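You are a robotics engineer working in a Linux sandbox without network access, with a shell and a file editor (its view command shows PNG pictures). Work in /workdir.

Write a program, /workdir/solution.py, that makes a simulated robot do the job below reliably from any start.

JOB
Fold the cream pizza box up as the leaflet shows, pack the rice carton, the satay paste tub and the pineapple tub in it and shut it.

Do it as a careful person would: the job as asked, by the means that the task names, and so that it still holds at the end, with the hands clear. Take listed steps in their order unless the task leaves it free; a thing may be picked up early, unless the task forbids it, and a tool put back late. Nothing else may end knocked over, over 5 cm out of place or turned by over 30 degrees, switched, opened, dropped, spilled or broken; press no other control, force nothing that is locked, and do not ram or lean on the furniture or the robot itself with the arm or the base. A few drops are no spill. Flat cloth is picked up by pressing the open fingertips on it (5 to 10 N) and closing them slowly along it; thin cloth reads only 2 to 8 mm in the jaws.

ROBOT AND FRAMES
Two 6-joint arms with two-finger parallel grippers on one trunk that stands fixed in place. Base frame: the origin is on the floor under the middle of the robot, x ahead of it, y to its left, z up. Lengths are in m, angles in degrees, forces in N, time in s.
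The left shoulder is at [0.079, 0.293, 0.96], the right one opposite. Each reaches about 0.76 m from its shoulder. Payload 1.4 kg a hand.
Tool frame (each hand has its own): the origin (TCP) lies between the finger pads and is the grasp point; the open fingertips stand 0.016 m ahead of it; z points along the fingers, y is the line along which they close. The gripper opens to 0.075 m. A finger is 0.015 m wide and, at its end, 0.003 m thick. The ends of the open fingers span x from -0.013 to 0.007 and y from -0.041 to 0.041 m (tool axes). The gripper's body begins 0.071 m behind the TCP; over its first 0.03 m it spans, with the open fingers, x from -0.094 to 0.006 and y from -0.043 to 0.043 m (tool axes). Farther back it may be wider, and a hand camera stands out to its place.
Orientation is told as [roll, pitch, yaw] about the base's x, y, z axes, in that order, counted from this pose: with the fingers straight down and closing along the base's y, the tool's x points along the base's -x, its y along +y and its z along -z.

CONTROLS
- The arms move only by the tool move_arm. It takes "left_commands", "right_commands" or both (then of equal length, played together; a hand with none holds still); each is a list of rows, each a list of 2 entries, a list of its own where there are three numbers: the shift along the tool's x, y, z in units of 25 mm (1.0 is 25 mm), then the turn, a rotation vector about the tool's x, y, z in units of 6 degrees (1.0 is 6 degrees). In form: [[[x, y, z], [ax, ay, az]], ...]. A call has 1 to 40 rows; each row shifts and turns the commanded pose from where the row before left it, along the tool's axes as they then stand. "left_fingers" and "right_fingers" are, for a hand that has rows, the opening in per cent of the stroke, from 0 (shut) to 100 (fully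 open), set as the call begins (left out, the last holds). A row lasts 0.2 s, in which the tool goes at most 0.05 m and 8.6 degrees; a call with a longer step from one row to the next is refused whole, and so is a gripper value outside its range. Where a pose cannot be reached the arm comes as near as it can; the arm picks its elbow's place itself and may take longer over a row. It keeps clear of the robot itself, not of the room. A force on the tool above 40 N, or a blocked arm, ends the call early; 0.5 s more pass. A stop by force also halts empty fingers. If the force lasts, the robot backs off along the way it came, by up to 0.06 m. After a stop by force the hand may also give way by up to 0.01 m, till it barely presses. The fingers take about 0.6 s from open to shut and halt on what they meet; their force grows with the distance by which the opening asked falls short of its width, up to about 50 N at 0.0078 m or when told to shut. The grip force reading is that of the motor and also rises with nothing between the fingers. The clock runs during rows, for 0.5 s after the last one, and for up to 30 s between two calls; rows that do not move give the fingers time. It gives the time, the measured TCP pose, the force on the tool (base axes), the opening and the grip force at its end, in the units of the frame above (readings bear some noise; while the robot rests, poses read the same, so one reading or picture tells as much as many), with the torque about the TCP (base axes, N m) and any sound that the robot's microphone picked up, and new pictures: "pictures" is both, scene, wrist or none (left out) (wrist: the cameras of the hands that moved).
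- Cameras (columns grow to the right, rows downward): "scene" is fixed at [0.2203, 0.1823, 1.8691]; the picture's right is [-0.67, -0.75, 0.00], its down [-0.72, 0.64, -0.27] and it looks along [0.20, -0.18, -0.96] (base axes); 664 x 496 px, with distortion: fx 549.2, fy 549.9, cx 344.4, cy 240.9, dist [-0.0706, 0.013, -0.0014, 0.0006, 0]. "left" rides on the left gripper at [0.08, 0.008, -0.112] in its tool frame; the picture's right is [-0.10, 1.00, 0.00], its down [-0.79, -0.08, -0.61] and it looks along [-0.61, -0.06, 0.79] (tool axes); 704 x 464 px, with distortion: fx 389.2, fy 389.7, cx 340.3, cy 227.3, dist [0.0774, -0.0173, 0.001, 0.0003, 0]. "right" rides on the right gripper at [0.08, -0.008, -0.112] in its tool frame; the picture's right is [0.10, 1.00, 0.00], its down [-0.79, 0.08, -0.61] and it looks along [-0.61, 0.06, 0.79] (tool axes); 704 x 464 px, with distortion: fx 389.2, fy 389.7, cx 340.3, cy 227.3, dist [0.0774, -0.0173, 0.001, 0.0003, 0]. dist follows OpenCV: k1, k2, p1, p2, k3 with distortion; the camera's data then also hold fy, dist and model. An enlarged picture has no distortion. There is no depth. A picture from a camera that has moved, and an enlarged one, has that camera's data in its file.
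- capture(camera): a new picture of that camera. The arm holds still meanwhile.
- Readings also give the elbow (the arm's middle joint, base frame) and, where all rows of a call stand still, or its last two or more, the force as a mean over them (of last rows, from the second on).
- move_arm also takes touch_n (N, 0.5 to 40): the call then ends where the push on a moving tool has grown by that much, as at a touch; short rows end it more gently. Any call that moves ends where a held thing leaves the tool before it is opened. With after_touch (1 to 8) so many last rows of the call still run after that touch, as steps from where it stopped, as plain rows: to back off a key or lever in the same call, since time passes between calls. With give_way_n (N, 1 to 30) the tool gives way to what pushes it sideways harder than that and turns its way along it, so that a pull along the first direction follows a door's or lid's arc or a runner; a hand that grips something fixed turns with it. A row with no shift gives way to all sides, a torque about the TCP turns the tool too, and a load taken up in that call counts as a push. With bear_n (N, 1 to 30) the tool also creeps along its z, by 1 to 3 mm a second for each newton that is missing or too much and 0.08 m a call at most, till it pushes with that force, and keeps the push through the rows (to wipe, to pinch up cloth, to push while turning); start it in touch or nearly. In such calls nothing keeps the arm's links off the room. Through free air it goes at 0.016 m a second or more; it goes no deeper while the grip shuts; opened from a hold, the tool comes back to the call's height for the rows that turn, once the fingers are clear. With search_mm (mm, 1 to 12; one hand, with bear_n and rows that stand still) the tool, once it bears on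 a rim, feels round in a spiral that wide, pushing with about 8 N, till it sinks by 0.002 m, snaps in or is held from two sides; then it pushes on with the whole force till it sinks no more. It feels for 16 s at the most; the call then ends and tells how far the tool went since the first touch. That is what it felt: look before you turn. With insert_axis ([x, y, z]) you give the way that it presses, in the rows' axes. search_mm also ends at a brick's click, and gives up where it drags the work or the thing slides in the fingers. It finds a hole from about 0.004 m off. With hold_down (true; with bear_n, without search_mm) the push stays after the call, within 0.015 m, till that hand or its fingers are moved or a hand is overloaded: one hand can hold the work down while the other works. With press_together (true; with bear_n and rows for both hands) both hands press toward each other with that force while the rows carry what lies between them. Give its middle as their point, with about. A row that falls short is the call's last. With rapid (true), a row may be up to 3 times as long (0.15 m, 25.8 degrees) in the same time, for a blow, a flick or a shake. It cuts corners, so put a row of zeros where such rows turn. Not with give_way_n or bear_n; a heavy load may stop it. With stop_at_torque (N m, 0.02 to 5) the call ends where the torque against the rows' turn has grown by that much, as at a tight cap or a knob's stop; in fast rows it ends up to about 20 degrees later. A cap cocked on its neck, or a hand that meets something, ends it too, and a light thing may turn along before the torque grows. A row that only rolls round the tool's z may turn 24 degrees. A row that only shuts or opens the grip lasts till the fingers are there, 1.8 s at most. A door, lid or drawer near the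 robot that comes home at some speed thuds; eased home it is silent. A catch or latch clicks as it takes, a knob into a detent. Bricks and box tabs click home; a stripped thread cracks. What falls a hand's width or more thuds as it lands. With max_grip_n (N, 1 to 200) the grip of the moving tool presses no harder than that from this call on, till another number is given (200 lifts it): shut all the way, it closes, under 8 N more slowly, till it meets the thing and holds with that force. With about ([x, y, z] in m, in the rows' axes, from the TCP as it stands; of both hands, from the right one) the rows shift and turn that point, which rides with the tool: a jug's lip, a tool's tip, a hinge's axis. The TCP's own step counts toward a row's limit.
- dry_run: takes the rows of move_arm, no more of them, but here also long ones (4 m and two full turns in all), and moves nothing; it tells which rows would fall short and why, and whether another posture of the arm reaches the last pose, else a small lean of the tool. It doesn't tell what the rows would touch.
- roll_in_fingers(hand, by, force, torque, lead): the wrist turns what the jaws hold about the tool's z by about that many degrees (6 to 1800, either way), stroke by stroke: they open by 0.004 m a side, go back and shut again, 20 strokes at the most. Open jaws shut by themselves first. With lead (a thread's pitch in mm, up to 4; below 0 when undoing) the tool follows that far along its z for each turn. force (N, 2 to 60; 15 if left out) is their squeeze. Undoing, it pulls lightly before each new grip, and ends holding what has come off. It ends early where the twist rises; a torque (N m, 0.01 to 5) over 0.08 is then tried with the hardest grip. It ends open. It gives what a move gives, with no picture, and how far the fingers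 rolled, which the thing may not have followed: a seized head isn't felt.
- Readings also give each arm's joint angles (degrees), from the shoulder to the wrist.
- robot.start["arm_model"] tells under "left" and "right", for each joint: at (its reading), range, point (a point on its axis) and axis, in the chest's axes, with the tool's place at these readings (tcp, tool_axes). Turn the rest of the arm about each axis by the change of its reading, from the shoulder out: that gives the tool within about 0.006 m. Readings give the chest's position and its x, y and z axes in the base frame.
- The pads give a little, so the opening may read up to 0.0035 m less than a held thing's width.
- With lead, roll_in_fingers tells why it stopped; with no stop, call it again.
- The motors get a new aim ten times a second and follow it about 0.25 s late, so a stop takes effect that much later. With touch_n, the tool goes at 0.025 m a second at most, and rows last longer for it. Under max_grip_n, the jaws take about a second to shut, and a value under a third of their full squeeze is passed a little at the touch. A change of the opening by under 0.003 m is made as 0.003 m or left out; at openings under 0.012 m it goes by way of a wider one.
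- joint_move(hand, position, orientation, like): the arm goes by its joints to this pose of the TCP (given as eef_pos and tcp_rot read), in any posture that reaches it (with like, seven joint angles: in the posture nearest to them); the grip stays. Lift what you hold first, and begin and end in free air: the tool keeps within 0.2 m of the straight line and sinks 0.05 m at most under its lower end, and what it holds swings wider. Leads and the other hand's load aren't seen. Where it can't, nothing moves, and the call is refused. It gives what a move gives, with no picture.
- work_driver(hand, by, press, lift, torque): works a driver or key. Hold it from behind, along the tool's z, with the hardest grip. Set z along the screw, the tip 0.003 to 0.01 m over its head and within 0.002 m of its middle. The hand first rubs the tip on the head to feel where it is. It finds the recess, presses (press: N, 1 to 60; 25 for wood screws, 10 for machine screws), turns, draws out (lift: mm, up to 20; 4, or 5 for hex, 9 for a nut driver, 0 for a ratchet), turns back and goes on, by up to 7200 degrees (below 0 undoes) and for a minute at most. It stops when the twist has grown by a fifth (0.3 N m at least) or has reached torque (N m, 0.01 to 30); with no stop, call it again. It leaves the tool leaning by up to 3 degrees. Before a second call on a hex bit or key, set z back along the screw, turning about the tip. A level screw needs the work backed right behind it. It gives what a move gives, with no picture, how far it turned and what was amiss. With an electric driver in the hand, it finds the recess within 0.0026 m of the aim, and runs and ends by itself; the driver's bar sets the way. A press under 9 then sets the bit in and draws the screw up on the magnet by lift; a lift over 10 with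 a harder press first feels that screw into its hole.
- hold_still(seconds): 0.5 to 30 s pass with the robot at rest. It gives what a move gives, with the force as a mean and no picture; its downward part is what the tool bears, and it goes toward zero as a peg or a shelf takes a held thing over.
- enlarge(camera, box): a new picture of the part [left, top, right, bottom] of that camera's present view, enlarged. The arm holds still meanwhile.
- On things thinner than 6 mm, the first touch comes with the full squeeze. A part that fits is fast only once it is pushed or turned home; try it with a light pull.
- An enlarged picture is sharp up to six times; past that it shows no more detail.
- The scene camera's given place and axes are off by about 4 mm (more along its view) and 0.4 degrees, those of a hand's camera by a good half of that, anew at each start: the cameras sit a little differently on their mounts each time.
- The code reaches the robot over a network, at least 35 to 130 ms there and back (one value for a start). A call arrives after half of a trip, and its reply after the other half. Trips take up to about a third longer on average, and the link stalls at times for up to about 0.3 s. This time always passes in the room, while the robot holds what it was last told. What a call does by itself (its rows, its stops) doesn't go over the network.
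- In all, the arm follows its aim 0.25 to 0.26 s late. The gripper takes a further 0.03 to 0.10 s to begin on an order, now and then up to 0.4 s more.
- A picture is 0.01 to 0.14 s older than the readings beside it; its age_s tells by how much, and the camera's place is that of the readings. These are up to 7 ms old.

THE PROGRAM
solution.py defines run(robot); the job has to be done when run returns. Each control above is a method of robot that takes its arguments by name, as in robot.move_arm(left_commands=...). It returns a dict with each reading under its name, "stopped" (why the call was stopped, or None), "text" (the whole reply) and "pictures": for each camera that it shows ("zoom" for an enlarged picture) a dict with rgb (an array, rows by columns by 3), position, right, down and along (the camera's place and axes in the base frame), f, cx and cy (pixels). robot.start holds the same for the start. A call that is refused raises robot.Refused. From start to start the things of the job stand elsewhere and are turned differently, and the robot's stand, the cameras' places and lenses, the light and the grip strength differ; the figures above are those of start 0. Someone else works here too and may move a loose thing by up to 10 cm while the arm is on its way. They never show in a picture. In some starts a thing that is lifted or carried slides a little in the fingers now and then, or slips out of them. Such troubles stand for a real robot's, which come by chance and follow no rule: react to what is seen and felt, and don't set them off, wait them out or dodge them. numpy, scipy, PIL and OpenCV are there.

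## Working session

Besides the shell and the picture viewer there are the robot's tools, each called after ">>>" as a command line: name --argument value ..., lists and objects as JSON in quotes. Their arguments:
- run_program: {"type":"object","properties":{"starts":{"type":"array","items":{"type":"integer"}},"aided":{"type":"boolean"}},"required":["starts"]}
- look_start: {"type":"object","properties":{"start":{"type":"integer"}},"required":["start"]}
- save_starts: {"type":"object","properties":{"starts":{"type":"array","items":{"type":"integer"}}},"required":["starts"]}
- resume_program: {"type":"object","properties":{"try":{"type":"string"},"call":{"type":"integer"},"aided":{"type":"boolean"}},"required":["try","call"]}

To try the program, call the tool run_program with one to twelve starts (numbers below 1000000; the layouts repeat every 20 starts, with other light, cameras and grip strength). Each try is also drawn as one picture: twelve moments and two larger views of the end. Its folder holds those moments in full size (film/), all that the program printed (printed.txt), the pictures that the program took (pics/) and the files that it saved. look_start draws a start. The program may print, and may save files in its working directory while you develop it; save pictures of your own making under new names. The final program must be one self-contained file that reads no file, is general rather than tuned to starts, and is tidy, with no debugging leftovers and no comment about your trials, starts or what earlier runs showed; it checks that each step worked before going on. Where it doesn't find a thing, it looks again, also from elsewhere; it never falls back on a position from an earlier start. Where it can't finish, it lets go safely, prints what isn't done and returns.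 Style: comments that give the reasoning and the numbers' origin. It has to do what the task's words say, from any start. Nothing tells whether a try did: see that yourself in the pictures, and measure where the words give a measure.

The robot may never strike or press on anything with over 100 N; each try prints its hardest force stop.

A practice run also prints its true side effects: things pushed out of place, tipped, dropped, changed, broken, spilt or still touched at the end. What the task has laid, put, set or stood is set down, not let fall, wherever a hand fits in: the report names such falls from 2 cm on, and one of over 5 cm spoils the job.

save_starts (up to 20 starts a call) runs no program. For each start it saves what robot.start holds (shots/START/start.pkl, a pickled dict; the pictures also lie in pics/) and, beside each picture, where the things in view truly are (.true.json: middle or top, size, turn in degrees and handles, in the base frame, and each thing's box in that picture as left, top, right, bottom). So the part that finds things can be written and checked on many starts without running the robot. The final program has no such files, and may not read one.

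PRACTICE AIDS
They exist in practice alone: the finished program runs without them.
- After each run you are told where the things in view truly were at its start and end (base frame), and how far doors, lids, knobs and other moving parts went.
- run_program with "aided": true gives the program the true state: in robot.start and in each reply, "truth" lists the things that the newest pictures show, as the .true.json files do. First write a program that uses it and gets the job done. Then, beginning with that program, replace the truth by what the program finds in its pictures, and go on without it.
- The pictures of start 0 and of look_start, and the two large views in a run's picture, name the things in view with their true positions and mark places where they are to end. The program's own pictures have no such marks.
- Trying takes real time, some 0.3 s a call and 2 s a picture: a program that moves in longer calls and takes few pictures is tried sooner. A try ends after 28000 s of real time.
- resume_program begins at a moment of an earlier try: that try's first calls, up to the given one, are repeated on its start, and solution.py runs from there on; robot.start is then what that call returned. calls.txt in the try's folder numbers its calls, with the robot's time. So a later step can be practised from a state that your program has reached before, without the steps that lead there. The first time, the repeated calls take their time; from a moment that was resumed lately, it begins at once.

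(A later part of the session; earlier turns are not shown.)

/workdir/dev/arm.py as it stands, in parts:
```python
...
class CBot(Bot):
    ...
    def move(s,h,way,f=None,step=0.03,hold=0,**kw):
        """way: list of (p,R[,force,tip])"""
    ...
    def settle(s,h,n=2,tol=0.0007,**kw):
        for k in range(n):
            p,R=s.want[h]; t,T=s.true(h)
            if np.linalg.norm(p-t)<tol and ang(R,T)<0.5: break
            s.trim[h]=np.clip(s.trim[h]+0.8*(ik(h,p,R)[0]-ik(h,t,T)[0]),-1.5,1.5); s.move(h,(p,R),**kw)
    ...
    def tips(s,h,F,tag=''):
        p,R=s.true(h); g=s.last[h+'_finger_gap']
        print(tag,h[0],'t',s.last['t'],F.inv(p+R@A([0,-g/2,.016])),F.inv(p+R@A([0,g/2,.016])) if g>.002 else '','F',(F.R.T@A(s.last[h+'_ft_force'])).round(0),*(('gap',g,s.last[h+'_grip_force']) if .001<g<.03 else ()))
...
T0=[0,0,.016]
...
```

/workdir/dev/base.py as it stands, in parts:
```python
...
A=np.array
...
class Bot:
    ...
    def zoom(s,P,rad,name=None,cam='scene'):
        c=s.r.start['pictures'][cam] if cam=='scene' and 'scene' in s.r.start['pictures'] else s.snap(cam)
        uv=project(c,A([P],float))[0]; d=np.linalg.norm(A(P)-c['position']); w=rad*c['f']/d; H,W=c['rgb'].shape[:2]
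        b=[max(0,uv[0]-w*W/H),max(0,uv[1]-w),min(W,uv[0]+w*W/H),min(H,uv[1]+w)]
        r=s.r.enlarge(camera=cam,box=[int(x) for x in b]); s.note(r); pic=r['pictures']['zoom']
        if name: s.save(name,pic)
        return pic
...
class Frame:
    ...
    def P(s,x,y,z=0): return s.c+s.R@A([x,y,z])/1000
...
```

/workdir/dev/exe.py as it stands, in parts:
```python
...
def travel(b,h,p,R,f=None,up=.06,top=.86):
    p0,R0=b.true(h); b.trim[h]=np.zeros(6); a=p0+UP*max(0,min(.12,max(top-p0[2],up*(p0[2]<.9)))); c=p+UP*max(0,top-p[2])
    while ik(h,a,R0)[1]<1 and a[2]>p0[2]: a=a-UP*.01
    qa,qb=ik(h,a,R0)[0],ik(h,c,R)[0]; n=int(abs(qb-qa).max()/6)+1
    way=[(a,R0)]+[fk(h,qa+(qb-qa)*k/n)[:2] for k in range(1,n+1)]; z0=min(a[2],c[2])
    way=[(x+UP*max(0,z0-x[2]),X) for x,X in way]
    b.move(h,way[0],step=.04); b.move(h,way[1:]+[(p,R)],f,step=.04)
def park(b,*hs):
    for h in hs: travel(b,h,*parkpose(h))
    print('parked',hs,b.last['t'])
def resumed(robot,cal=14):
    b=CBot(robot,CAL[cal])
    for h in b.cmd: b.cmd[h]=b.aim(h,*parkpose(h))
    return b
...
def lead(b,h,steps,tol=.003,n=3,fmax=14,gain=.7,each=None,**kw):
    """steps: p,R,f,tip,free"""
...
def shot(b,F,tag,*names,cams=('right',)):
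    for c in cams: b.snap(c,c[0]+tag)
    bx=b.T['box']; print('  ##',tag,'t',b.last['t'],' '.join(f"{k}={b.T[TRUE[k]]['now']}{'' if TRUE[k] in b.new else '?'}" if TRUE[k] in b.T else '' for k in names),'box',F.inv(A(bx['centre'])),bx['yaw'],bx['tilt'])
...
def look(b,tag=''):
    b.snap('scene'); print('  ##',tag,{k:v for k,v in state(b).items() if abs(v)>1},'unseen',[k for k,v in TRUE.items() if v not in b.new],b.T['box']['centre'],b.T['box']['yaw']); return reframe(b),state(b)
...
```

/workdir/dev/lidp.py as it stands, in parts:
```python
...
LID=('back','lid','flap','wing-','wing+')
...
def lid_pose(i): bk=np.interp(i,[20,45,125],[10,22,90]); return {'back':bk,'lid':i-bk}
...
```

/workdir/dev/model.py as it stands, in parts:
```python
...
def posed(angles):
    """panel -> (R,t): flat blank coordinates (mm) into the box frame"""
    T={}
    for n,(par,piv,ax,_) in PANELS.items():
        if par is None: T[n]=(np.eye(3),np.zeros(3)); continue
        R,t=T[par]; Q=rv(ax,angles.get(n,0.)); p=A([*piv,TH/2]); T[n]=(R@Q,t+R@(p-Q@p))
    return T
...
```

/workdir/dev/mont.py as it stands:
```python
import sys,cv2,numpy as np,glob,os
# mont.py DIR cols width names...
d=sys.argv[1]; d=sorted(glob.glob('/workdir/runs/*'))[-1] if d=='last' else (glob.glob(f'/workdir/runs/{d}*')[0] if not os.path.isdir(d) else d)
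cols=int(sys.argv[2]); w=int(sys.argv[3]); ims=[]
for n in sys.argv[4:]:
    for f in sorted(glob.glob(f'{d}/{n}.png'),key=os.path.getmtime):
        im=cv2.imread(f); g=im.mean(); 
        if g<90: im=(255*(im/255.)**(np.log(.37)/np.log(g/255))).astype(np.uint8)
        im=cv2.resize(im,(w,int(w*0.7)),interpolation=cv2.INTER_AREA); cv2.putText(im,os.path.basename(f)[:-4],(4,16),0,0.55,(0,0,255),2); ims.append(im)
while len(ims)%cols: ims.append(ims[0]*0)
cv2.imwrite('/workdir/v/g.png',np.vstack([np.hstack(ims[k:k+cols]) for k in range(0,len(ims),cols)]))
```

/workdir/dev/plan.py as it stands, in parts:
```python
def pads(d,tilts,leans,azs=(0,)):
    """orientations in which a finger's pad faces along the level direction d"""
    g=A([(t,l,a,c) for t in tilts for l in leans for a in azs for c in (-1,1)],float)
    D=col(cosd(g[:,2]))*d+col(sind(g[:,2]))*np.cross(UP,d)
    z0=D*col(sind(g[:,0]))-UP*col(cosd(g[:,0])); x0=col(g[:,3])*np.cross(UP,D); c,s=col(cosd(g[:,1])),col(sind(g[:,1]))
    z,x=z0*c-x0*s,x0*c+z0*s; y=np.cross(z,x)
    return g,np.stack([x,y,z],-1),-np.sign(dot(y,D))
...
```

```bash
cd /workdir; dev/lg | cut -c1-260 | sed "s/'front.*'inner': [0-9.]*,//; s/'side-.*'bear+': [0-9.]*,//" | grep -v '^      M' | grep -v '^[0-9]* l t.*gap' | grep -v "^{'back" | head -150
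```

```text
  ##  { 'back': 30.5, 'flap': 1.4, 'side-': 90.0, 'side+': 89.2, 'fear-': 89.6, 'fear+': 89.6, 'bear-': 91.7, 'bear+': 92.7} unseen ['lid', 'wing-', 'wing+'] 
  ##  { 'back': 30.2, 'flap': 1.4, 'side-': 90.0, 'side+': 89.2, 'fear-': 89.6, 'fear+': 89.6, 'bear-': 91.7, 'bear+': 92.7} unseen ['lid', 'flap', 'wing-', '
tilt 15 z 0.763 0.7642249647084555
twist wing+ margin 18 [0 0 0 0 0 0 0 0 0 0 0 0 0 0 0 0 0 0 0 0 0 0 0]
  ## wing+0 t 691.9 back=30.2? lid=11.3 flap=1.4  wing+=0.9 box [0.  0.  1.5] 55.0 14
  ## wing+1 t 695.7 back=30.2? lid=10.2 flap=1.4  wing+=20.4 box [0.  0.  1.5] 55.0 15
  ## wing+4 t 697.7 back=30.2? lid=10.1 flap=1.4  wing+=43.8 box [0.  0.  1.5] 56.0 14
  ## wing+7 t 699.7 back=30.2? lid=12.2 flap=1.4  wing+=66.7 box [0.  0.  1.5] 55.0 14
  ## wing+10 t 701.6 back=30.2? lid=13.0 flap=1.4  wing+=90.2 box [0.  0.  1.5] 56.0 14
  ## wing+13 t 703.6 back=30.2? lid=12.9 flap=1.4 wing-=0.9 wing+=113.8 box [0.  0.  1.5] 56.0 14
  ## wing+16 t 705.6 back=30.2? lid=13.5 flap=1.4 wing-=0.9 wing+=136.7 box [-0.8 -0.5  1.6] 56.0 14
  ## wing+19 t 707.6 back=30.2? lid=13.9 flap=-11.6 wing-=0.9 wing+=158.5 box [-0.8 -0.8  0.7] 56.0 14
  ## wing+22 t 708.8 back=30.2? lid=13.7 flap=-18.8 wing-=0.9 wing+=162.3 box [-0.8 -0.8  0.7] 56.0 14
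  ## wing+rel t 716.7 back=30.2? lid=10.7 flap=-6.1 wing-=0.9? wing+=88.9 box [-0.8 -0.5  1.6] 56.0 14
parked ('left',) 720.5
  ##  { 'back': 31.8, 'lid': 10.7, 'flap': -6.1,  'wing+': 88.9} unse
tilt 14 z 0.763 0.7642249647084555
twist wing- margin 19 [ 0  0 -6 -6 -6 -6 -6 -6 -6 -6 -6 -6  0  0  0  0  0  0  0  0  0  0]
  ## wing-0 t 733.8 back=31.8? lid=10.7 flap=-6.1 wing-=0.9 wing+=88.9? box [0.  0.  1.5] 55.0 14
  ## wing-1 t 737.6 back=31.8? lid=9.5 flap=-6.1 wing-=22.4 wing+=88.9? box [0.8 0.5 1.4] 55.0 14
  ## wing-4 t 739.6 back=31.8? lid=9.9 flap=-6.1 wing-=46.3 wing+=88.9? box [0.  0.  1.5] 55.0 14
  ## wing-7 t 741.6 back=31.8? lid=10.3 flap=-6.1 wing-=70.0 wing+=88.9? box [0.  0.  1.5] 56.0 14
  ## wing-10 t 743.6 back=31.8? lid=10.4 flap=-6.0 wing-=93.8 wing+=88.9 box [0.  0.  1.5] 56.0 15
  ## wing-13 t 745.6 back=31.8? lid=12.1 flap=-6.0 wing-=117.8 wing+=88.9 box [-0.6  0.8  1.3] 56.0 14
  ## wing-16 t 747.6 back=31.8? lid=12.6 flap=-6.0 wing-=141.5 wing+=88.9 box [-0.6  0.8  1.3] 56.0 15
  ## wing-19 t 749.6 back=28.9 lid=12.7 flap=-18.1 wing-=162.8 wing+=88.8 box [-1.4  0.3  1.4] 57.0 14
  ## wing-rel t 757.1 back=28.9? lid=11.9 flap=-4.7 wing-=87.0 wing+=88.8? box [-0.6  0.8  1.3] 56.0 15
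parked ('left',) 761.8
  ##  { 'back': 31.0, 'lid': 11.9, 'flap': -4.7,  'wing-': 87.0, 'win
  ##  { 'back': 30.2, 'lid': 11.9, 'flap': -4.7,  'wing-': 87.0, 'win
flap grip (-1, 12, 0, 27, 53)
  ## flap0 t 777.5 back=30.2? lid=11.3 flap=-4.7 wing-=86.9 wing+=88.8 box [0. 0. 1.] 0.0 0
  ## flap1 t 781.5 back=30.2? lid=11.3 flap=15.1 wing-=86.9 wing+=88.8 box [0. 0. 1.] 0.0 0
  ## flap4 t 782.9 back=30.2? lid=11.4 flap=39.4 wing-=86.9 wing+=88.8 box [0. 0. 1.] 0.0 0
  ## flap7 t 784.7 back=30.2? lid=11.4 flap=62.7 wing-=86.9 wing+=88.8 box [0. 1. 1.] 0.0 0
  ## flap10 t 787.5 back=30.2? lid=11.1 flap=84.8 wing-=86.9 wing+=88.8 box [0. 1. 1.] 0.0 0
  ## flap13 t 790.4 back=30.2? lid=10.9 flap=108.3 wing-=86.9 wing+=88.8 box [0. 1. 1.] 0.0 0
  ## flap16 t 793.2 back=30.2? lid=11.0 flap=130.2 wing-=86.9 wing+=88.8 box [0. 1. 1.] 0.0 0
  ## flap19 t 795.4 back=30.2? lid=11.1 flap=108.1 wing-=86.9 wing+=88.8 box [0. 1. 1.] 0.0 0
  ## flap22 t 797.6 back=30.2? lid=11.2 flap=85.6 wing-=86.9 wing+=88.8 box [0. 1. 1.] 0.0 0
  ## flap25 t 799.7 back=30.2? lid=11.3 flap=70.0 wing-=86.9 wing+=88.8 box [-1.  1.  1.] 0.0 0
  ## flaprel t 802.7 back=30.2? lid=11.3 flap=69.1 wing-=86.9 wing+=88.8 box [-1.  1.  1.] 0.0 0
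parked ('left',) 805.9
  ##  { 'back': 21.2, 'lid': 11.3, 'flap': 69.1,  'wing-': 86.9, 'win
parked ('right',) 814.7
  ##  { 'back': 21.2, 'lid': 11.0, 'flap': 69.0,  'wing-': 86.9, 'win
pack rice carton 19 -99.0 32
 r t 830.5 [ 183.9 -318.8   19.6] [ 134.6 -311.1   19.5] F [1. 0. 1.]
gap 0.0499
 r t 843.4 [-1.2 12.7 17.4] [-1.2 62.6 17.2] F [-1. -2.  4.]
   placed [ 0. 36. 18.] -180.0 box [0.382, 0.046, 0.741] 0.0
  ##  { 'back': 21.2, 'lid': 11.0, 'flap': 69.0,  'wing-': 86.9, 'win
pack pineapple tub 22 180 25
 r t 859.3 [  71.7 -327.8   21. ] [  71.8 -277.    21.1] F [-1. -1.  2.]
gap 0.0508
 r t 869.6 [ 33.9 -57.9  17.4] [33.7 -7.1 17.3] F [-1.  0.  3.]
   placed [ 34. -33.  19.] -99.0 box [0.382, 0.046, 0.741] 0.0
  ##  { 'back': 21.2, 'lid': 11.0, 'flap': 69.0,  'wing-': 86.9, 'win
pack satay paste tub 22 195 25
 r t 884.6 [  -6.4 -312.4   20.9] [ -19.9 -263.4   21.2] F [ 0.  1. -0.]
gap 0.0508
 r t 894.6 [-34.7 -58.9  17.2] [-34.9  -8.1  17.2] F [ 0. -0.  3.]
   placed [-35. -34.  19.] -114.0 box [0.382, 0.046, 0.741] 0.0
parked ('right',) 902.9
  ##  { 'back': 21.2, 'lid': 11.0, 'flap': 69.0,  'wing-': 86.9, 'win
margins [17, 29, 46, 48] 47
 r t 913.0 [-31.4 -83.3  45.3]  F [-0. -2.  7.]
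70 l t 921.8 [ 41.6 167.9 165.3]  F [ 1.  1. -0.]
  ## shut70 t 921.8 back=51.8 lid=17.3 flap=69.0 wing-=86.9 wing+=88.7 box [0. 1. 1.] 0.0 0
100 l t 924.1 [ 42.2  79.2 180.2]  F [ 2.  0. -0.]
  ## shut100 t 924.1 back=76.0 lid=23.2 flap=69.0 wing-=86.9 wing+=88.7 box [0. 1. 1.] 0.0 0
120 l t 926.5 [ 42.8  20.6 174. ]  F [-0.  0.  2.]
  ## shut120 t 926.5 back=90.6 lid=27.7 flap=68.9 wing-=86.9 wing+=88.7 box [0. 1. 1.] 0.0 0
130 l t 928.1 [ 42.7  -2.4 161.2]  F [1. 0. 2.]
  ## shut130 t 928.1 back=90.6 lid=38.1 flap=68.9 wing-=86.9 wing+=88.7 box [0. 1. 1.] 0.0 0
140 l t 929.7 [ 42.8 -20.4 144.1]  F [1. 1. 0.]
  ## shut140 t 929.7 back=90.6 lid=47.8 flap=68.9 wing-=86.9 wing+=88.7 box [0. 1. 1.] 0.0 0
150 l t 931.3 [ 42.2 -35.  123. ]  F [1. 1. 2.]
  ## shut150 t 931.3 back=90.6 lid=58.0 flap=68.9 wing-=87.5 wing+=88.7 box [0. 1. 1.] 0.0 0
161 l t 932.9 [ 43.5 -45.   97.6]  F [2. 1. 0.]
  ## shut161 t 932.9 back=90.6 lid=69.5 flap=68.9 wing-=87.6 wing+=88.7 box [0. 1. 1.] 0.0 0
 r t 936.1 [-30.8 -72.2  47.9]  F [ 0. -3. -2.]
  ## push t 936.1 back=90.6? lid=69.4 flap=77.8 wing-=87.6 wing+=88.7 box [0. 1. 1.] 0.0 0
165 l t 937.5 [ 42.5 -46.3  95.4]  F [-1.  3.  5.]
  ## shut165 t 937.5 back=90.6? lid=69.8 flap=77.0 wing-=87.6 wing+=88.7 box [1. 1. 1.] 0.0 0
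169 l t 938.9 [ 43.1 -47.3  93.9]  F [-0.  5.  7.]
  ## shut169 t 938.9 back=90.6? lid=70.2 flap=75.7 wing-=87.6 wing+=88.7 box [2. 1. 1.] -1.0 0
173 l t 940.2 [ 43.4 -47.7  92.9]  F [-2.  7. 10.]
  ## shut173 t 940.2 back=90.6? lid=70.2 flap=75.8 wing-=87.6 wing+=88.7 box [2. 1. 1.] -1.0 0
  ## off t 942.8 back=88.8 lid=78.7 flap=48.7 wing-=87.6 wing+=88.7 box [  1. -10.   1.] -1.0 0
N4 l t 944.2 [ 40.7 -51.7  54.4]  F [-0.  2.  6.]
  ## down4 t 944.2 back=90.6 lid=86.5 flap=32.0 wing-=87.6 wing+=88.7 box [  1. -10.   1.] -1.0 0
N8 l t 945.6 [ 41.  -50.9  51.6]  F [-1.  1.  8.]
  ## down8 t 945.6 back=90.6 lid=87.2 flap=22.6 wing-=87.6 wing+=88.7 box [  1. -10.   1.] -1.0 0
N12 l t 947.0 [ 40.7 -50.4  48.1]  F [ 0.  1. 12.]
  ## down12 t 947.0 back=89.9 lid=88.9 flap=2.5 wing-=87.6 wing+=88.7 box [  1. -10.   1.] -1.0 0
  ## free t 952.0 back=85.5 lid=78.2 flap=25.7 wing-=87.6 wing+=88.7 box [  1. -10.   1.] -1.0 0
parked ('left', 'right') 962.7
  ##  { 'back': 52.2, 'lid': 53.0, 'flap': 26.7,  'wing-': 87.0, 'win
```

```bash
cd /workdir; python3 dev/mont.py last 3 600 rshut150 rshut161 rpush rshut173 roff rfree; grep -n "^[0-9]* 9[01][0-9]" runs/056_start14/calls.txt | head -30
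```

```text
702:702 902.9 s move_arm
703:703 903.0 s capture
704:704 903.1 s capture
705:705 903.3 s enlarge
706:706 904.2 s move_arm
707:707 908.9 s move_arm
708:708 909.7 s move_arm
709:709 910.5 s move_arm
710:710 913.0 s move_arm
711:711 913.8 s move_arm
712:712 916.4 s move_arm
713:713 917.7 s move_arm
714:714 918.5 s move_arm
```

View /workdir/v/g.png

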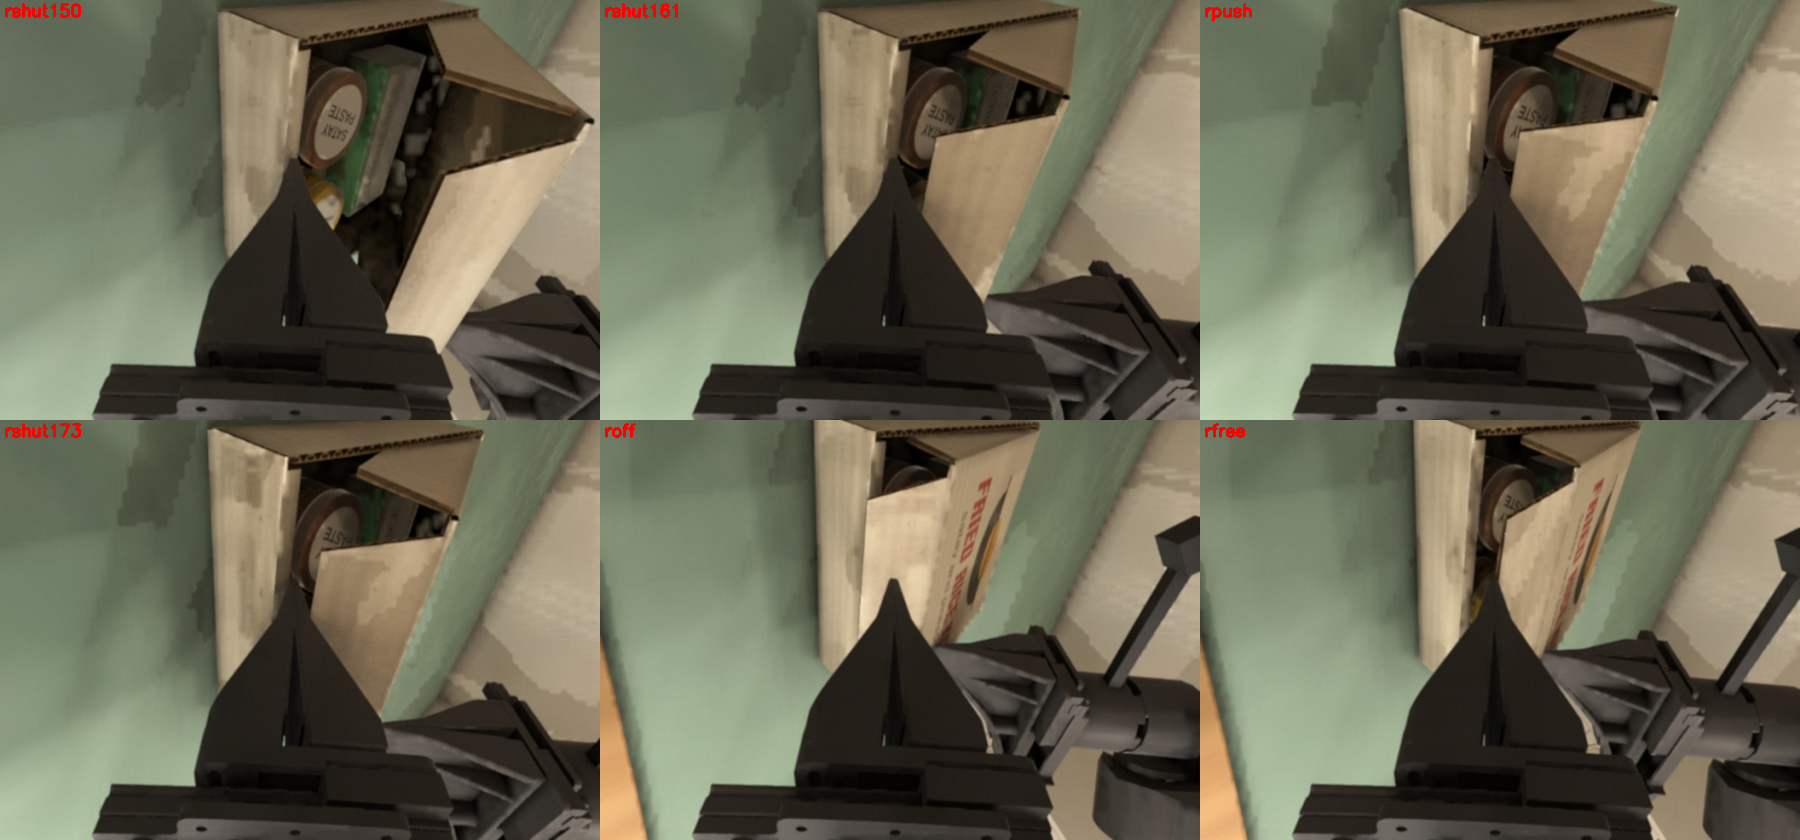

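```bash
cd /workdir
cat >> dev/lidp.py <<'EOF'
def shut(b,F,st):
    g,R,_=pads(F.ey,(29,),(0,)); Rr=R[np.argmin(R[:,:,0]@F.ex)]; g,R,_=pads(-F.ey,(45,),(0,)); Rl=R[np.argmin(R[:,:,0]@F.ex)]
    r=lambda y,z,fy=0,fz=0:(F.P(-30,y,z)-Rr@A(T0),Rr,F.R@A([0,fy,fz]),A(T0))
    def l(i,N=None,away=0):
        Q,t=posed(lid_pose(i))['lid']; k=np.interp(i,[45,90,130],[151,115,120]); n=F.R@Q[:,2]; lean=(163-k)*np.tan(np.radians(max(0,63-i)))
        return F.P(*(Q@[40,131.5+k,-2-lean-away]+t))-Rl@A(T0),Rl,n*(np.interp(i,[41,100,160],[.3,1.8,2.5]) if N is None else N),A(T0)
    travel(b,'right',*r(-85,80)[:2],0); b.move('right',r(-85,56)); b.settle('right'); b.move('right',[r(-85,48),r(-85,48,0,-7)],step=.005); b.tips('right',F)
    i0=st['back']+st['lid']; p,R=l(i0,0,10)[:2]; travel(b,'left',p-R[:,2]*.06,R,0); b.move('left',(p,R)); b.settle('left',1)
    for a,c in ((i0,70),(70,100),(100,130),(130,150),(150,163)):
        b.move('left',[l(i) for i in np.linspace(a,c,7)[1:]],step=.012); b.tips('left',F,str(c)); shot(b,F,f'shut{c}',*LID,cams=('right',))
        if np.linalg.norm(b.last['left_ft_force'])>12: raise SystemError('jam')
    b.move('right',r(-87,59),step=.01); b.tips('right',F); b.move('right',[r(-80,57,2,-1),r(-71,53,4,-1)],step=.005); b.tips('right',F); shot(b,F,'push',*LID,cams=('right',))
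    for c in (166,169,172):
        b.move('left',l(c,4),step=.005); b.tips('left',F,str(c)); b.tips('right',F); shot(b,F,f'shut{c}',*LID,cams=('right',))
    b.move('right',[r(-85,54),r(-120,90)],step=.01); shot(b,F,'off',*LID,cams=('right',))
    for N in (4,8,12):
        b.move('left',l(180,N),step=.008); b.tips('left',F,f'N{N}'); shot(b,F,f'down{N}',*LID,cams=('right',))
    b.move('left',[l(180,0),l(180,0,40)],step=.005); shot(b,F,'free',*LID,cams=('right',)); park(b,'left','right'); b.r.hold_still(seconds=20)
EOF
cat > dev/e31.py <<'EOF'
def run(robot):
    b=resumed(robot); F,st=look(b)
    shut(b,F,{'back':21.2,'lid':11}); look(b); b.zoom(F.P(0,0,0),.15,'zend')
EOF
dev/mk e31
```

```text
(no output)
```

>>> resume_program --try "056_start14" --call 705 --aided true

```text
start 14: the program ran to its end; ended at 984 s after 48 calls; force stops 0; side effects: none; picture: runs/057_start14/film.png
truly, at the start (base frame, m): cream pizza box middle [0.385, 0.036, 0.742], turned -4.0 degrees; rice carton middle [0.541, -0.269, 0.764], turned -99.0 degrees; cream pizza box inside top [0.385, 0.038, 0.743], turned -4.0 degrees; satay paste tub middle [0.37, -0.243, 0.765], turned -99.0 degrees; pineapple tub middle [0.454, -0.256, 0.765], turned -99.0 degrees; cream pizza box left side middle [0.281, 0.043, 0.742], turned to -0.0 degrees (shut 90.0, open 0.0); cream pizza box left back ear middle [0.288, 0.151, 0.742], turned to -0.0 degrees (shut 90.0, open 0.0); rice kit board middle [0.454, -0.256, 0.744], turned -99.0 degrees; cream pizza box back wall middle [0.392, 0.145, 0.742], turned to -0.0 degrees (shut 90.0, open 0.0); cream pizza box inner wall middle [0.374, -0.124, 0.742], turned to 0.0 degrees (shut 90.0, open 0.0); cream pizza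 box wall top middle [0.376, -0.099, 0.742], turned to 0.0 degrees (shut 90.0, open 0.0); cream pizza box left front ear middle [0.274, -0.069, 0.742], turned to -0.0 degrees (shut 90.0, open 0.0); cream pizza box front wall middle [0.377, -0.073, 0.742], turned to -0.0 degrees (shut 90.0, open 0.0); cream pizza box right side middle [0.489, 0.029, 0.742], turned to -0.0 degrees (shut 90.0, open 0.0); cream pizza box left lid wing middle [0.305, 0.258, 0.741], turned to 0.0 degrees (shut 90.0, open 0.0); cream pizza box right back ear middle [0.496, 0.137, 0.742], turned to -0.0 degrees (shut 90.0, open 0.0)
truly, at the end (base frame, m): cream pizza box middle [0.384, 0.048, 0.741], turned -2.0 degrees; rice carton middle [0.384, 0.084, 0.758], turned 179.0 degrees; cream pizza box inside top [0.384, 0.05, 0.743], turned -2.0 degrees; satay paste tub middle [0.348, 0.015, 0.759], turned -116.0 degrees; pineapple tub middle [0.417, 0.014, 0.759], turned -100.0 degrees; cream pizza box left lid wing middle [0.308, 0.126, 0.854], turned to 87.0 degrees (shut 90.0, open 0.0); cream pizza box lid middle [0.387, 0.141, 0.856], turned to 53.0 degrees (shut 90.0, open 0.0); cream pizza box lid flap middle [0.386, 0.107, 0.948], turned to 26.5 degrees (shut 90.0, open 0.0); rice kit board middle [0.454, -0.256, 0.744], turned -99.0 degrees; cream pizza box left back ear middle [0.33, 0.133, 0.764], turned to 89.3 degrees (shut 90.0, open 0.0); cream pizza box back wall middle [0.387, 0.149, 0.759], turned to 52.4 degrees (shut 90.0, open 0.0); cream pizza box right lid wing middle [0.464, 0.121, 0.854], turned to 88.7 degrees (shut 90.0, open 0.0); cream pizza box right back ear middle [0.443, 0.131, 0.764], turned to 88.0 degrees (shut 90.0, open 0.0); cream pizza box left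 side middle [0.302, 0.051, 0.764], turned to 89.8 degrees (shut 90.0, open 0.0)
truly, parts that move: cream pizza box left side turns from 90 (shut) to 0 (open) degrees: -0 at the start, -0 to 90 on the way, 89.8 at the end; cream pizza box left back ear turns from 90 (shut) to 0 (open) degrees: -0 at the start, -0 to 91.7 on the way, 89.3 at the end; cream pizza box back wall turns from 90 (shut) to 0 (open) degrees: -0 at the start, -0 to 90.7 on the way, 52.4 at the end; cream pizza box inner wall turns from 90 (shut) to 0 (open) degrees: 0 at the start, 0 to 91 on the way, 90.5 at the end; cream pizza box wall top turns from 90 (shut) to 0 (open) degrees: 0 at the start, 0 to 89.9 on the way, 88.5 at the end; cream pizza box left front ear turns from 90 (shut) to 0 (open) degrees: -0 at the start, -0 to 89.9 on the way, 89.6 at the end; cream pizza box front wall turns from 90 (shut) to 0 (open) degrees: -0 at the start, -0 to 90.4 on the way, 89.4 at the end; cream pizza box right side turns from 90 (shut) to 0 (open) degrees: -0 at the start, -0 to 89.2 on the way, 89.1 at the end
```

```bash
cd /workdir; dev/lg | cut -c1-260 | sed "s/'front.*'inner': [0-9.]*,//; s/'side-.*'bear+': [0-9.]*,//" | head -150;  python3 dev/mont.py last 3 600 rshut163 rpush rshut172 rdown12 rfree zend
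```

```text
  ##  {'back': 21.2, 'lid': 11.0, 'flap': 69.0,  'wing-': 86.9, 'wing+': 88.8} unseen ['front', 'top', 'inner', 'side+', 'fear-', 'fear+'] [0.382, 0.046, 0.
 r t 914.0 [-30.7 -85.6  45.2]  F [ 0. -1.  6.]
70 l t 922.8 [ 40.7 166.2 156.1]  F [-1.  0. -0.]
  ## shut70 t 922.8 back=21.2? lid=17.4 flap=69.0 wing-=86.9 wing+=88.7 box [0. 1. 1.] 0.0 0
100 l t 926.0 [ 41.8  83.2 158.4]  F [ 1.  1. -1.]
  ## shut100 t 926.0 back=21.2? lid=22.7 flap=68.9 wing-=86.9 wing+=88.7 box [0. 1. 1.] 0.0 0
130 l t 929.0 [ 42.6  13.2 142.7]  F [-1.  1.  1.]
  ## shut130 t 929.0 back=21.2? lid=37.7 flap=68.9 wing-=86.9 wing+=88.7 box [0. 1. 1.] 0.0 0
150 l t 931.1 [ 42.4 -15.7 110.8]  F [-3.  1.  2.]
  ## shut150 t 931.1 back=21.2? lid=58.2 flap=68.9 wing-=87.5 wing+=88.7 box [0. 0. 1.] 0.0 0
163 l t 933.1 [ 42.4 -25.5  88.2]  F [-0. -1.  2.]
  ## shut163 t 933.1 back=21.2? lid=70.0 flap=68.9 wing-=87.6 wing+=88.7 box [0. 0. 1.] 0.0 0
 r t 934.7 [-33.8 -86.9  51.9]  F [-1. -1. -2.]
 r t 936.7 [-35.1 -76.   48.2]  F [-0. -6. -0.]
  ## push t 936.7 back=21.2? lid=69.6 flap=81.6 wing-=87.6 wing+=88.7 box [2. 2. 1.] -1.0 0
166 l t 938.1 [ 43.3 -24.8  87.6]  F [-2.  5.  6.]
 r t 938.1 [-35.1 -76.2  48. ]  F [-1. -6. -1.]
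  ## shut166 t 938.1 back=21.2? lid=69.6 flap=81.5 wing-=87.6 wing+=88.7 box [2. 2. 1.] -1.0 0
169 l t 939.3 [ 43.3 -25.1  87.2]  F [-1.  6.  9.]
 r t 939.3 [-35.1 -76.2  47.9]  F [-1. -6. -1.]
  ## shut169 t 939.3 back=21.2? lid=69.6 flap=81.4 wing-=87.6 wing+=88.7 box [2. 2. 1.] -1.0 0
172 l t 940.5 [ 43.4 -25.   86.8]  F [-0.  8. 11.]
 r t 940.5 [-35.1 -76.2  47.8]  F [-1. -7.  1.]
  ## shut172 t 940.5 back=21.2? lid=69.7 flap=81.3 wing-=87.6 wing+=88.7 box [2. 2. 1.] -1.0 0
  ## off t 942.9 back=21.2? lid=78.3 flap=54.2 wing-=87.6 wing+=88.7 box [2. 2. 1.] -2.0 0
N4 l t 944.2 [ 42.  -27.4  54.3]  F [2. 1. 5.]
  ## down4 t 944.2 back=90.7 lid=86.3 flap=34.1 wing-=87.6? wing+=88.7 box [2. 2. 1.] -2.0 0
N8 l t 945.6 [ 41.7 -27.9  51.1]  F [1. 1. 8.]
  ## down8 t 945.6 back=90.6 lid=87.1 flap=22.7 wing-=87.6? wing+=88.7 box [2. 2. 1.] -2.0 0
N12 l t 947.0 [ 41.5 -26.8  48. ]  F [ 0.  2. 12.]
  ## down12 t 947.0 back=89.6 lid=89.2 flap=2.8 wing-=87.6? wing+=88.7 box [2. 2. 1.] -2.0 0
  ## free t 952.0 back=89.6? lid=77.3 flap=26.2 wing-=87.6 wing+=88.7 box [2. 2. 1.] -2.0 0
parked ('left', 'right') 963.1
  ##  { 'back': 52.4, 'lid': 53.0, 'flap': 26.5,  'wing-': 87.0, 'win
```

View /workdir/v/g.png

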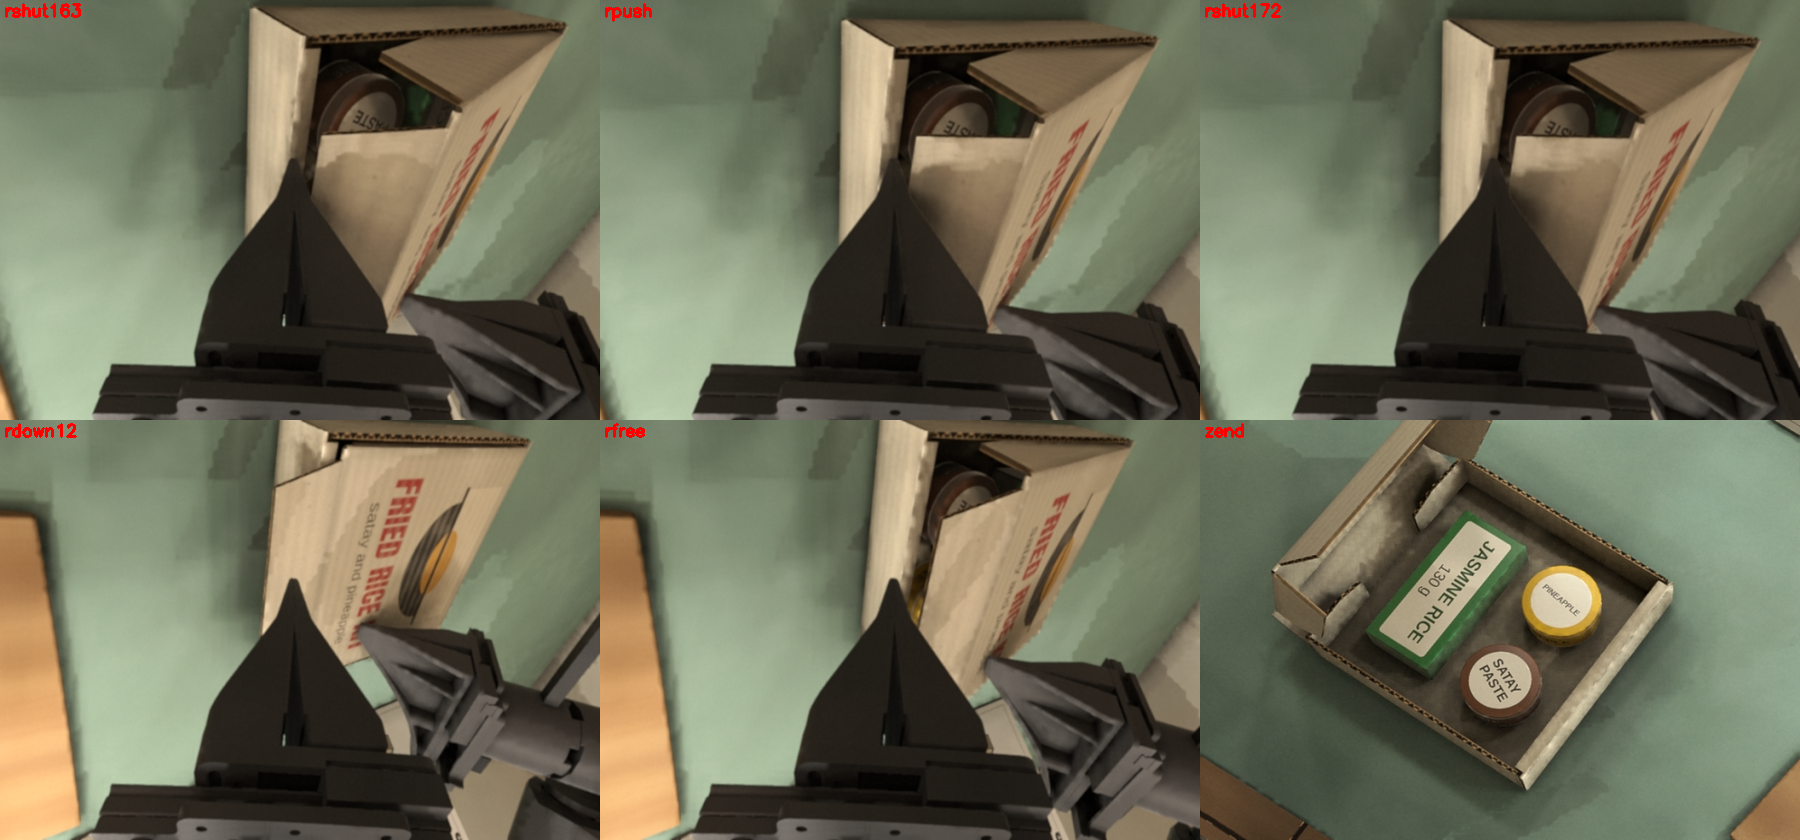

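```bash
cd /workdir; cat >> dev/lidp.py <<'EOF'
def shut(b,F,st):
    g,R,_=pads(F.ey,(15,),(0,)); Rr=R[np.argmin(R[:,:,0]@F.ex)]; g,R,_=pads(-F.ey,(45,),(0,)); Rl=R[np.argmin(R[:,:,0]@F.ex)]
    r=lambda y,z,fy=0,fz=0:(F.P(-15,y,z)-Rr@A(T0),Rr,F.R@A([0,fy,fz]),A(T0))
    def l(i,N=None,away=0,fy=0):
        Q,t=posed(lid_pose(i))['lid']; k=np.interp(i,[45,115,130],[151,88,90]); n=F.R@Q[:,2]; lean=(163-k)*np.tan(np.radians(max(0,63-i)))
        return F.P(*(Q@[25,131.5+k,-2-lean-away]+t))-Rl@A(T0),Rl,n*(np.interp(i,[41,100,160],[.3,1.8,3]) if N is None else N)+F.ey*fy,A(T0)
    travel(b,'right',*r(-95,70)[:2],0); b.move('right',r(-95,30)); b.settle('right'); b.move('right',r(-92,30),step=.005); b.tips('right',F)
    i0=st['back']+st['lid']; p,R=l(i0,0,10)[:2]; travel(b,'left',p-R[:,2]*.06,R,0); b.move('left',(p,R)); b.settle('left',1)
    for a,c in ((i0,70),(70,100),(100,132),(132,150),(150,163)):
        if a==132: b.move('right',[r(-112,35),r(-112,60)]); b.settle('right')
        b.move('left',[l(i) for i in np.linspace(a,c,7)[1:]],step=.012); b.tips('left',F,str(c)); shot(b,F,f'shut{c}',*LID,cams=('right',))
        if np.linalg.norm(b.last['left_ft_force'])>12: raise SystemError('jam')
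    b.move('right',r(-96,60),step=.005); b.tips('right',F); b.move('left',l(164,4,0,-2)); shot(b,F,'pre',*LID,cams=('right',))
    def each(i,k): b.tips('right',F,f'{i} {k}'); shot(b,F,f'push{i}',*LID,cams=('right',))
    lead(b,'right',[r(*x)+((0,0,0),) for x in ((-87,58,2,-1),(-78,55,3,-1),(-70,53,4,-1))],tol=.002,each=each)
    for c in (166,169,172):
        b.move('left',l(c,5,0,-2),step=.005); b.tips('left',F,str(c)); b.tips('right',F); shot(b,F,f'shut{c}',*LID,cams=('right',))
    b.move('right',[r(-85,54),r(-120,90)],step=.01); shot(b,F,'off',*LID,cams=('right',))
    for N in (4,8,12):
        b.move('left',l(180,N),step=.008); b.tips('left',F,f'N{N}'); shot(b,F,f'down{N}',*LID,cams=('right',))
    b.move('left',[l(180,0),l(180,0,40)],step=.005); shot(b,F,'free',*LID,cams=('right',)); park(b,'left','right'); b.r.hold_still(seconds=20)
EOF
dev/mk e31
```

```text
(no output)
```

>>> resume_program --try "056_start14" --call 705 --aided true

```text
start 14: the program ran to its end; ended at 989 s after 61 calls; force stops 0; side effects: none; picture: runs/058_start14/film.png
truly, at the start (base frame, m): cream pizza box middle [0.385, 0.036, 0.742], turned -4.0 degrees; rice carton middle [0.541, -0.269, 0.764], turned -99.0 degrees; cream pizza box inside top [0.385, 0.038, 0.743], turned -4.0 degrees; satay paste tub middle [0.37, -0.243, 0.765], turned -99.0 degrees; pineapple tub middle [0.454, -0.256, 0.765], turned -99.0 degrees; cream pizza box left side middle [0.281, 0.043, 0.742], turned to -0.0 degrees (shut 90.0, open 0.0); cream pizza box left back ear middle [0.288, 0.151, 0.742], turned to -0.0 degrees (shut 90.0, open 0.0); rice kit board middle [0.454, -0.256, 0.744], turned -99.0 degrees; cream pizza box back wall middle [0.392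, 0.145, 0.742], turned to -0.0 degrees (shut 90.0, open 0.0); cream pizza box inner wall middle [0.374, -0.124, 0.742], turned to 0.0 degrees (shut 90.0, open 0.0); cream pizza box wall top middle [0.376, -0.099, 0.742], turned to 0.0 degrees (shut 90.0, open 0.0); cream pizza box left front ear middle [0.274, -0.069, 0.742], turned to -0.0 degrees (shut 90.0, open 0.0); cream pizza box front wall middle [0.377, -0.073, 0.742], turned to -0.0 degrees (shut 90.0, open 0.0); cream pizza box right side middle [0.489, 0.029, 0.742], turned to -0.0 degrees (shut 90.0, open 0.0); cream pizza box left lid wing middle [0.305, 0.258, 0.741], turned to 0.0 degrees (shut 90.0, open 0.0); cream pizza box right back ear middle [0.496, 0.137, 0.742], turned to -0.0 degrees (shut 90.0, open 0.0)
truly, at the end (base frame, m): cream pizza box middle [0.382, 0.051, 0.741], turned -2.0 degrees; cream pizza box inside top [0.382, 0.053, 0.743], turned -2.0 degrees; rice kit board middle [0.454, -0.256, 0.744], turned -99.0 degrees; cream pizza box left back ear middle [0.328, 0.136, 0.764], turned to 89.4 degrees (shut 90.0, open 0.0); cream pizza box back wall middle [0.384, 0.139, 0.764], turned to 87.3 degrees (shut 90.0, open 0.0); cream pizza box right back ear middle [0.441, 0.133, 0.764], turned to 89.5 degrees (shut 90.0, open 0.0); cream pizza box left lid wing middle [0.305, 0.058, 0.766], turned to 87.6 degrees (shut 90.0, open 0.0); cream pizza box lid middle [0.382, 0.059, 0.783], turned to 95.0 degrees (shut 90.0, open 0.0); cream pizza box left side middle [0.301, 0.054, 0.764], turned to 89.9 degrees (shut 90.0, open 0.0)
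truly, parts that move: cream pizza box left side turns from 90 (shut) to 0 (open) degrees: -0 at the start, -0 to 89.9 on the way, 89.9 at the end; cream pizza box left back ear turns from 90 (shut) to 0 (open) degrees: -0 at the start, -0 to 91.6 on the way, 89.4 at the end; cream pizza box back wall turns from 90 (shut) to 0 (open) degrees: -0 at the start, -0 to 90.6 on the way, 87.3 at the end; cream pizza box inner wall turns from 90 (shut) to 0 (open) degrees: 0 at the start, 0 to 90.4 on the way, 90.4 at the end; cream pizza box wall top turns from 90 (shut) to 0 (open) degrees: 0 at the start, 0 to 88.6 on the way, 88.6 at the end; cream pizza box left front ear turns from 90 (shut) to 0 (open) degrees: -0 at the start, -0 to 89.6 on the way, 89.6 at the end; cream pizza box front wall turns from 90 (shut) to 0 (open) degrees: -0 at the start, -0 to 89.4 on the way, 89.3 at the end; cream pizza box right side turns from 90 (shut) to 0 (open) degrees: -0 at the start, -0 to 89.6 on the way, 89.6 at the end
```

```bash
cd /workdir; dev/lg | cut -c1-260 | sed "s/'front.*'inner': [0-9.]*,//; s/'side-.*'bear+': [0-9.]*,//" | head -150;  python3 dev/mont.py last 3 600 rpre rpush2 rshut172 rdown12 rfree zend
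```

```text
  ##  {'back': 21.2, 'lid': 11.0, 'flap': 69.0,  'wing-': 86.9, 'wing+': 88.8} unseen ['front', 'top', 'inner', 'side+', 'fear-', 'fear+'] [0.382, 0.046, 0.
 r t 912.3 [-15.3 -93.1  28.8]  F [-1.  0. -1.]
70 l t 921.5 [ 25.2 165.7 154. ]  F [-2. -1. -0.]
  ## shut70 t 921.5 back=51.5 lid=17.6 flap=68.9 wing-=86.9 wing+=88.7 box [0. 0. 1.] 0.0 0
100 l t 924.7 [ 26.8  86.4 145.9]  F [ 1.  1. -1.]
  ## shut100 t 924.7 back=76.1 lid=22.2 flap=68.9 wing-=86.9 wing+=88.7 box [0. 0. 1.] 0.0 0
132 l t 927.1 [ 27.2  29.2 116.9]  F [2. 1. 1.]
  ## shut132 t 927.1 back=90.6 lid=40.0 flap=68.9 wing-=86.9 wing+=88.7 box [0. 0. 1.] 0.0 0
150 l t 931.9 [26.9 10.3 95.7]  F [-2.  2.  2.]
  ## shut150 t 931.9 back=90.6 lid=57.2 flap=68.9 wing-=87.5 wing+=88.7 box [ 0. -1.  1.] 0.0 0
163 l t 933.9 [27.   2.4 76. ]  F [1. 1. 1.]
  ## shut163 t 933.9 back=90.6 lid=71.4 flap=68.9 wing-=87.6 wing+=88.7 box [ 0. -1.  1.] 0.0 0
 r t 935.5 [-13.1 -97.5  64.8]  F [-1. -0.  0.]
  ## pre t 936.3 back=90.6 lid=74.2 flap=68.9 wing-=87.6 wing+=88.7 box [ 0. -1.  1.] 0.0 0
0 2 r t 939.0 [-13.2 -83.2  59.8]  F [ 1. -0.  1.]
  ## push0 t 939.0 back=89.8 lid=75.4 flap=85.3 wing-=87.6 wing+=88.7 box [ 0. -1.  1.] 0.0 0
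1 0 r t 940.0 [-14.5 -74.5  54.6]  F [-2. -3.  1.]
  ## push1 t 940.0 back=85.7 lid=80.2 flap=95.3 wing-=87.6 wing+=88.7 box [0. 0. 1.] 0.0 0
2 2 r t 942.6 [-15.  -64.7  51.5]  F [ 3.  1. -1.]
  ## push2 t 942.6 back=85.8 lid=80.6 flap=104.4 wing-=87.6 wing+=88.6 box [0. 5. 1.] -1.0 0
166 l t 944.0 [25.3 -1.  69. ]  F [1. 1. 2.]
 r t 944.0 [-15.3 -65.   50.9]  F [ 0. -1. -0.]
  ## shut166 t 944.0 back=86.0 lid=82.0 flap=104.2 wing-=87.6 wing+=88.6 box [0. 5. 1.] -1.0 0
169 l t 945.2 [25.  -1.4 65.2]  F [0. 1. 4.]
 r t 945.2 [-14.8 -65.9  50.6]  F [ 1. -1. -1.]
  ## shut169 t 945.2 back=86.2 lid=83.8 flap=103.6 wing-=87.6 wing+=88.5 box [0. 5. 1.] -1.0 0
172 l t 946.4 [24.9 -2.1 60.2]  F [-0.  1.  3.]
 r t 946.4 [-14.9 -67.6  49.5]  F [ 0. -2. -1.]
  ## shut172 t 946.4 back=86.5 lid=86.4 flap=99.8 wing-=87.6 wing+=88.4 box [0. 5. 1.] -2.0 0
  ## off t 948.8 back=86.6 lid=86.5 flap=90.1 wing-=87.6 wing+=88.4 box [0. 5. 1.] -2.0 0
N4 l t 950.0 [24.8 -0.1 46.6]  F [ 1. -0.  2.]
  ## down4 t 950.0 back=87.3 lid=94.0 flap=85.6 wing-=87.6 wing+=88.2 box [0. 5. 1.] -2.0 0
N8 l t 951.4 [24.7  1.4 43.4]  F [-0.  0.  5.]
  ## down8 t 951.4 back=87.3 lid=95.0 flap=84.6 wing-=87.6 wing+=88.2 box [0. 5. 1.] -2.0 0
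N12 l t 952.7 [24.2  1.5 42.3]  F [-1. -0.  9.]
  ## down12 t 952.7 back=87.3 lid=95.0 flap=84.6 wing-=87.6 wing+=88.2 box [0. 5. 1.] -2.0 0
  ## free t 957.5 back=87.3 lid=95.0 flap=84.6 wing-=87.6 wing+=88.2 box [0. 5. 1.] -2.0 0
parked ('left', 'right') 967.5
  ##  { 'back': 87.3, 'lid': 95.0, 'flap': 84.6,  'wing-': 87.6, 'wing+': 88.2} unse
```

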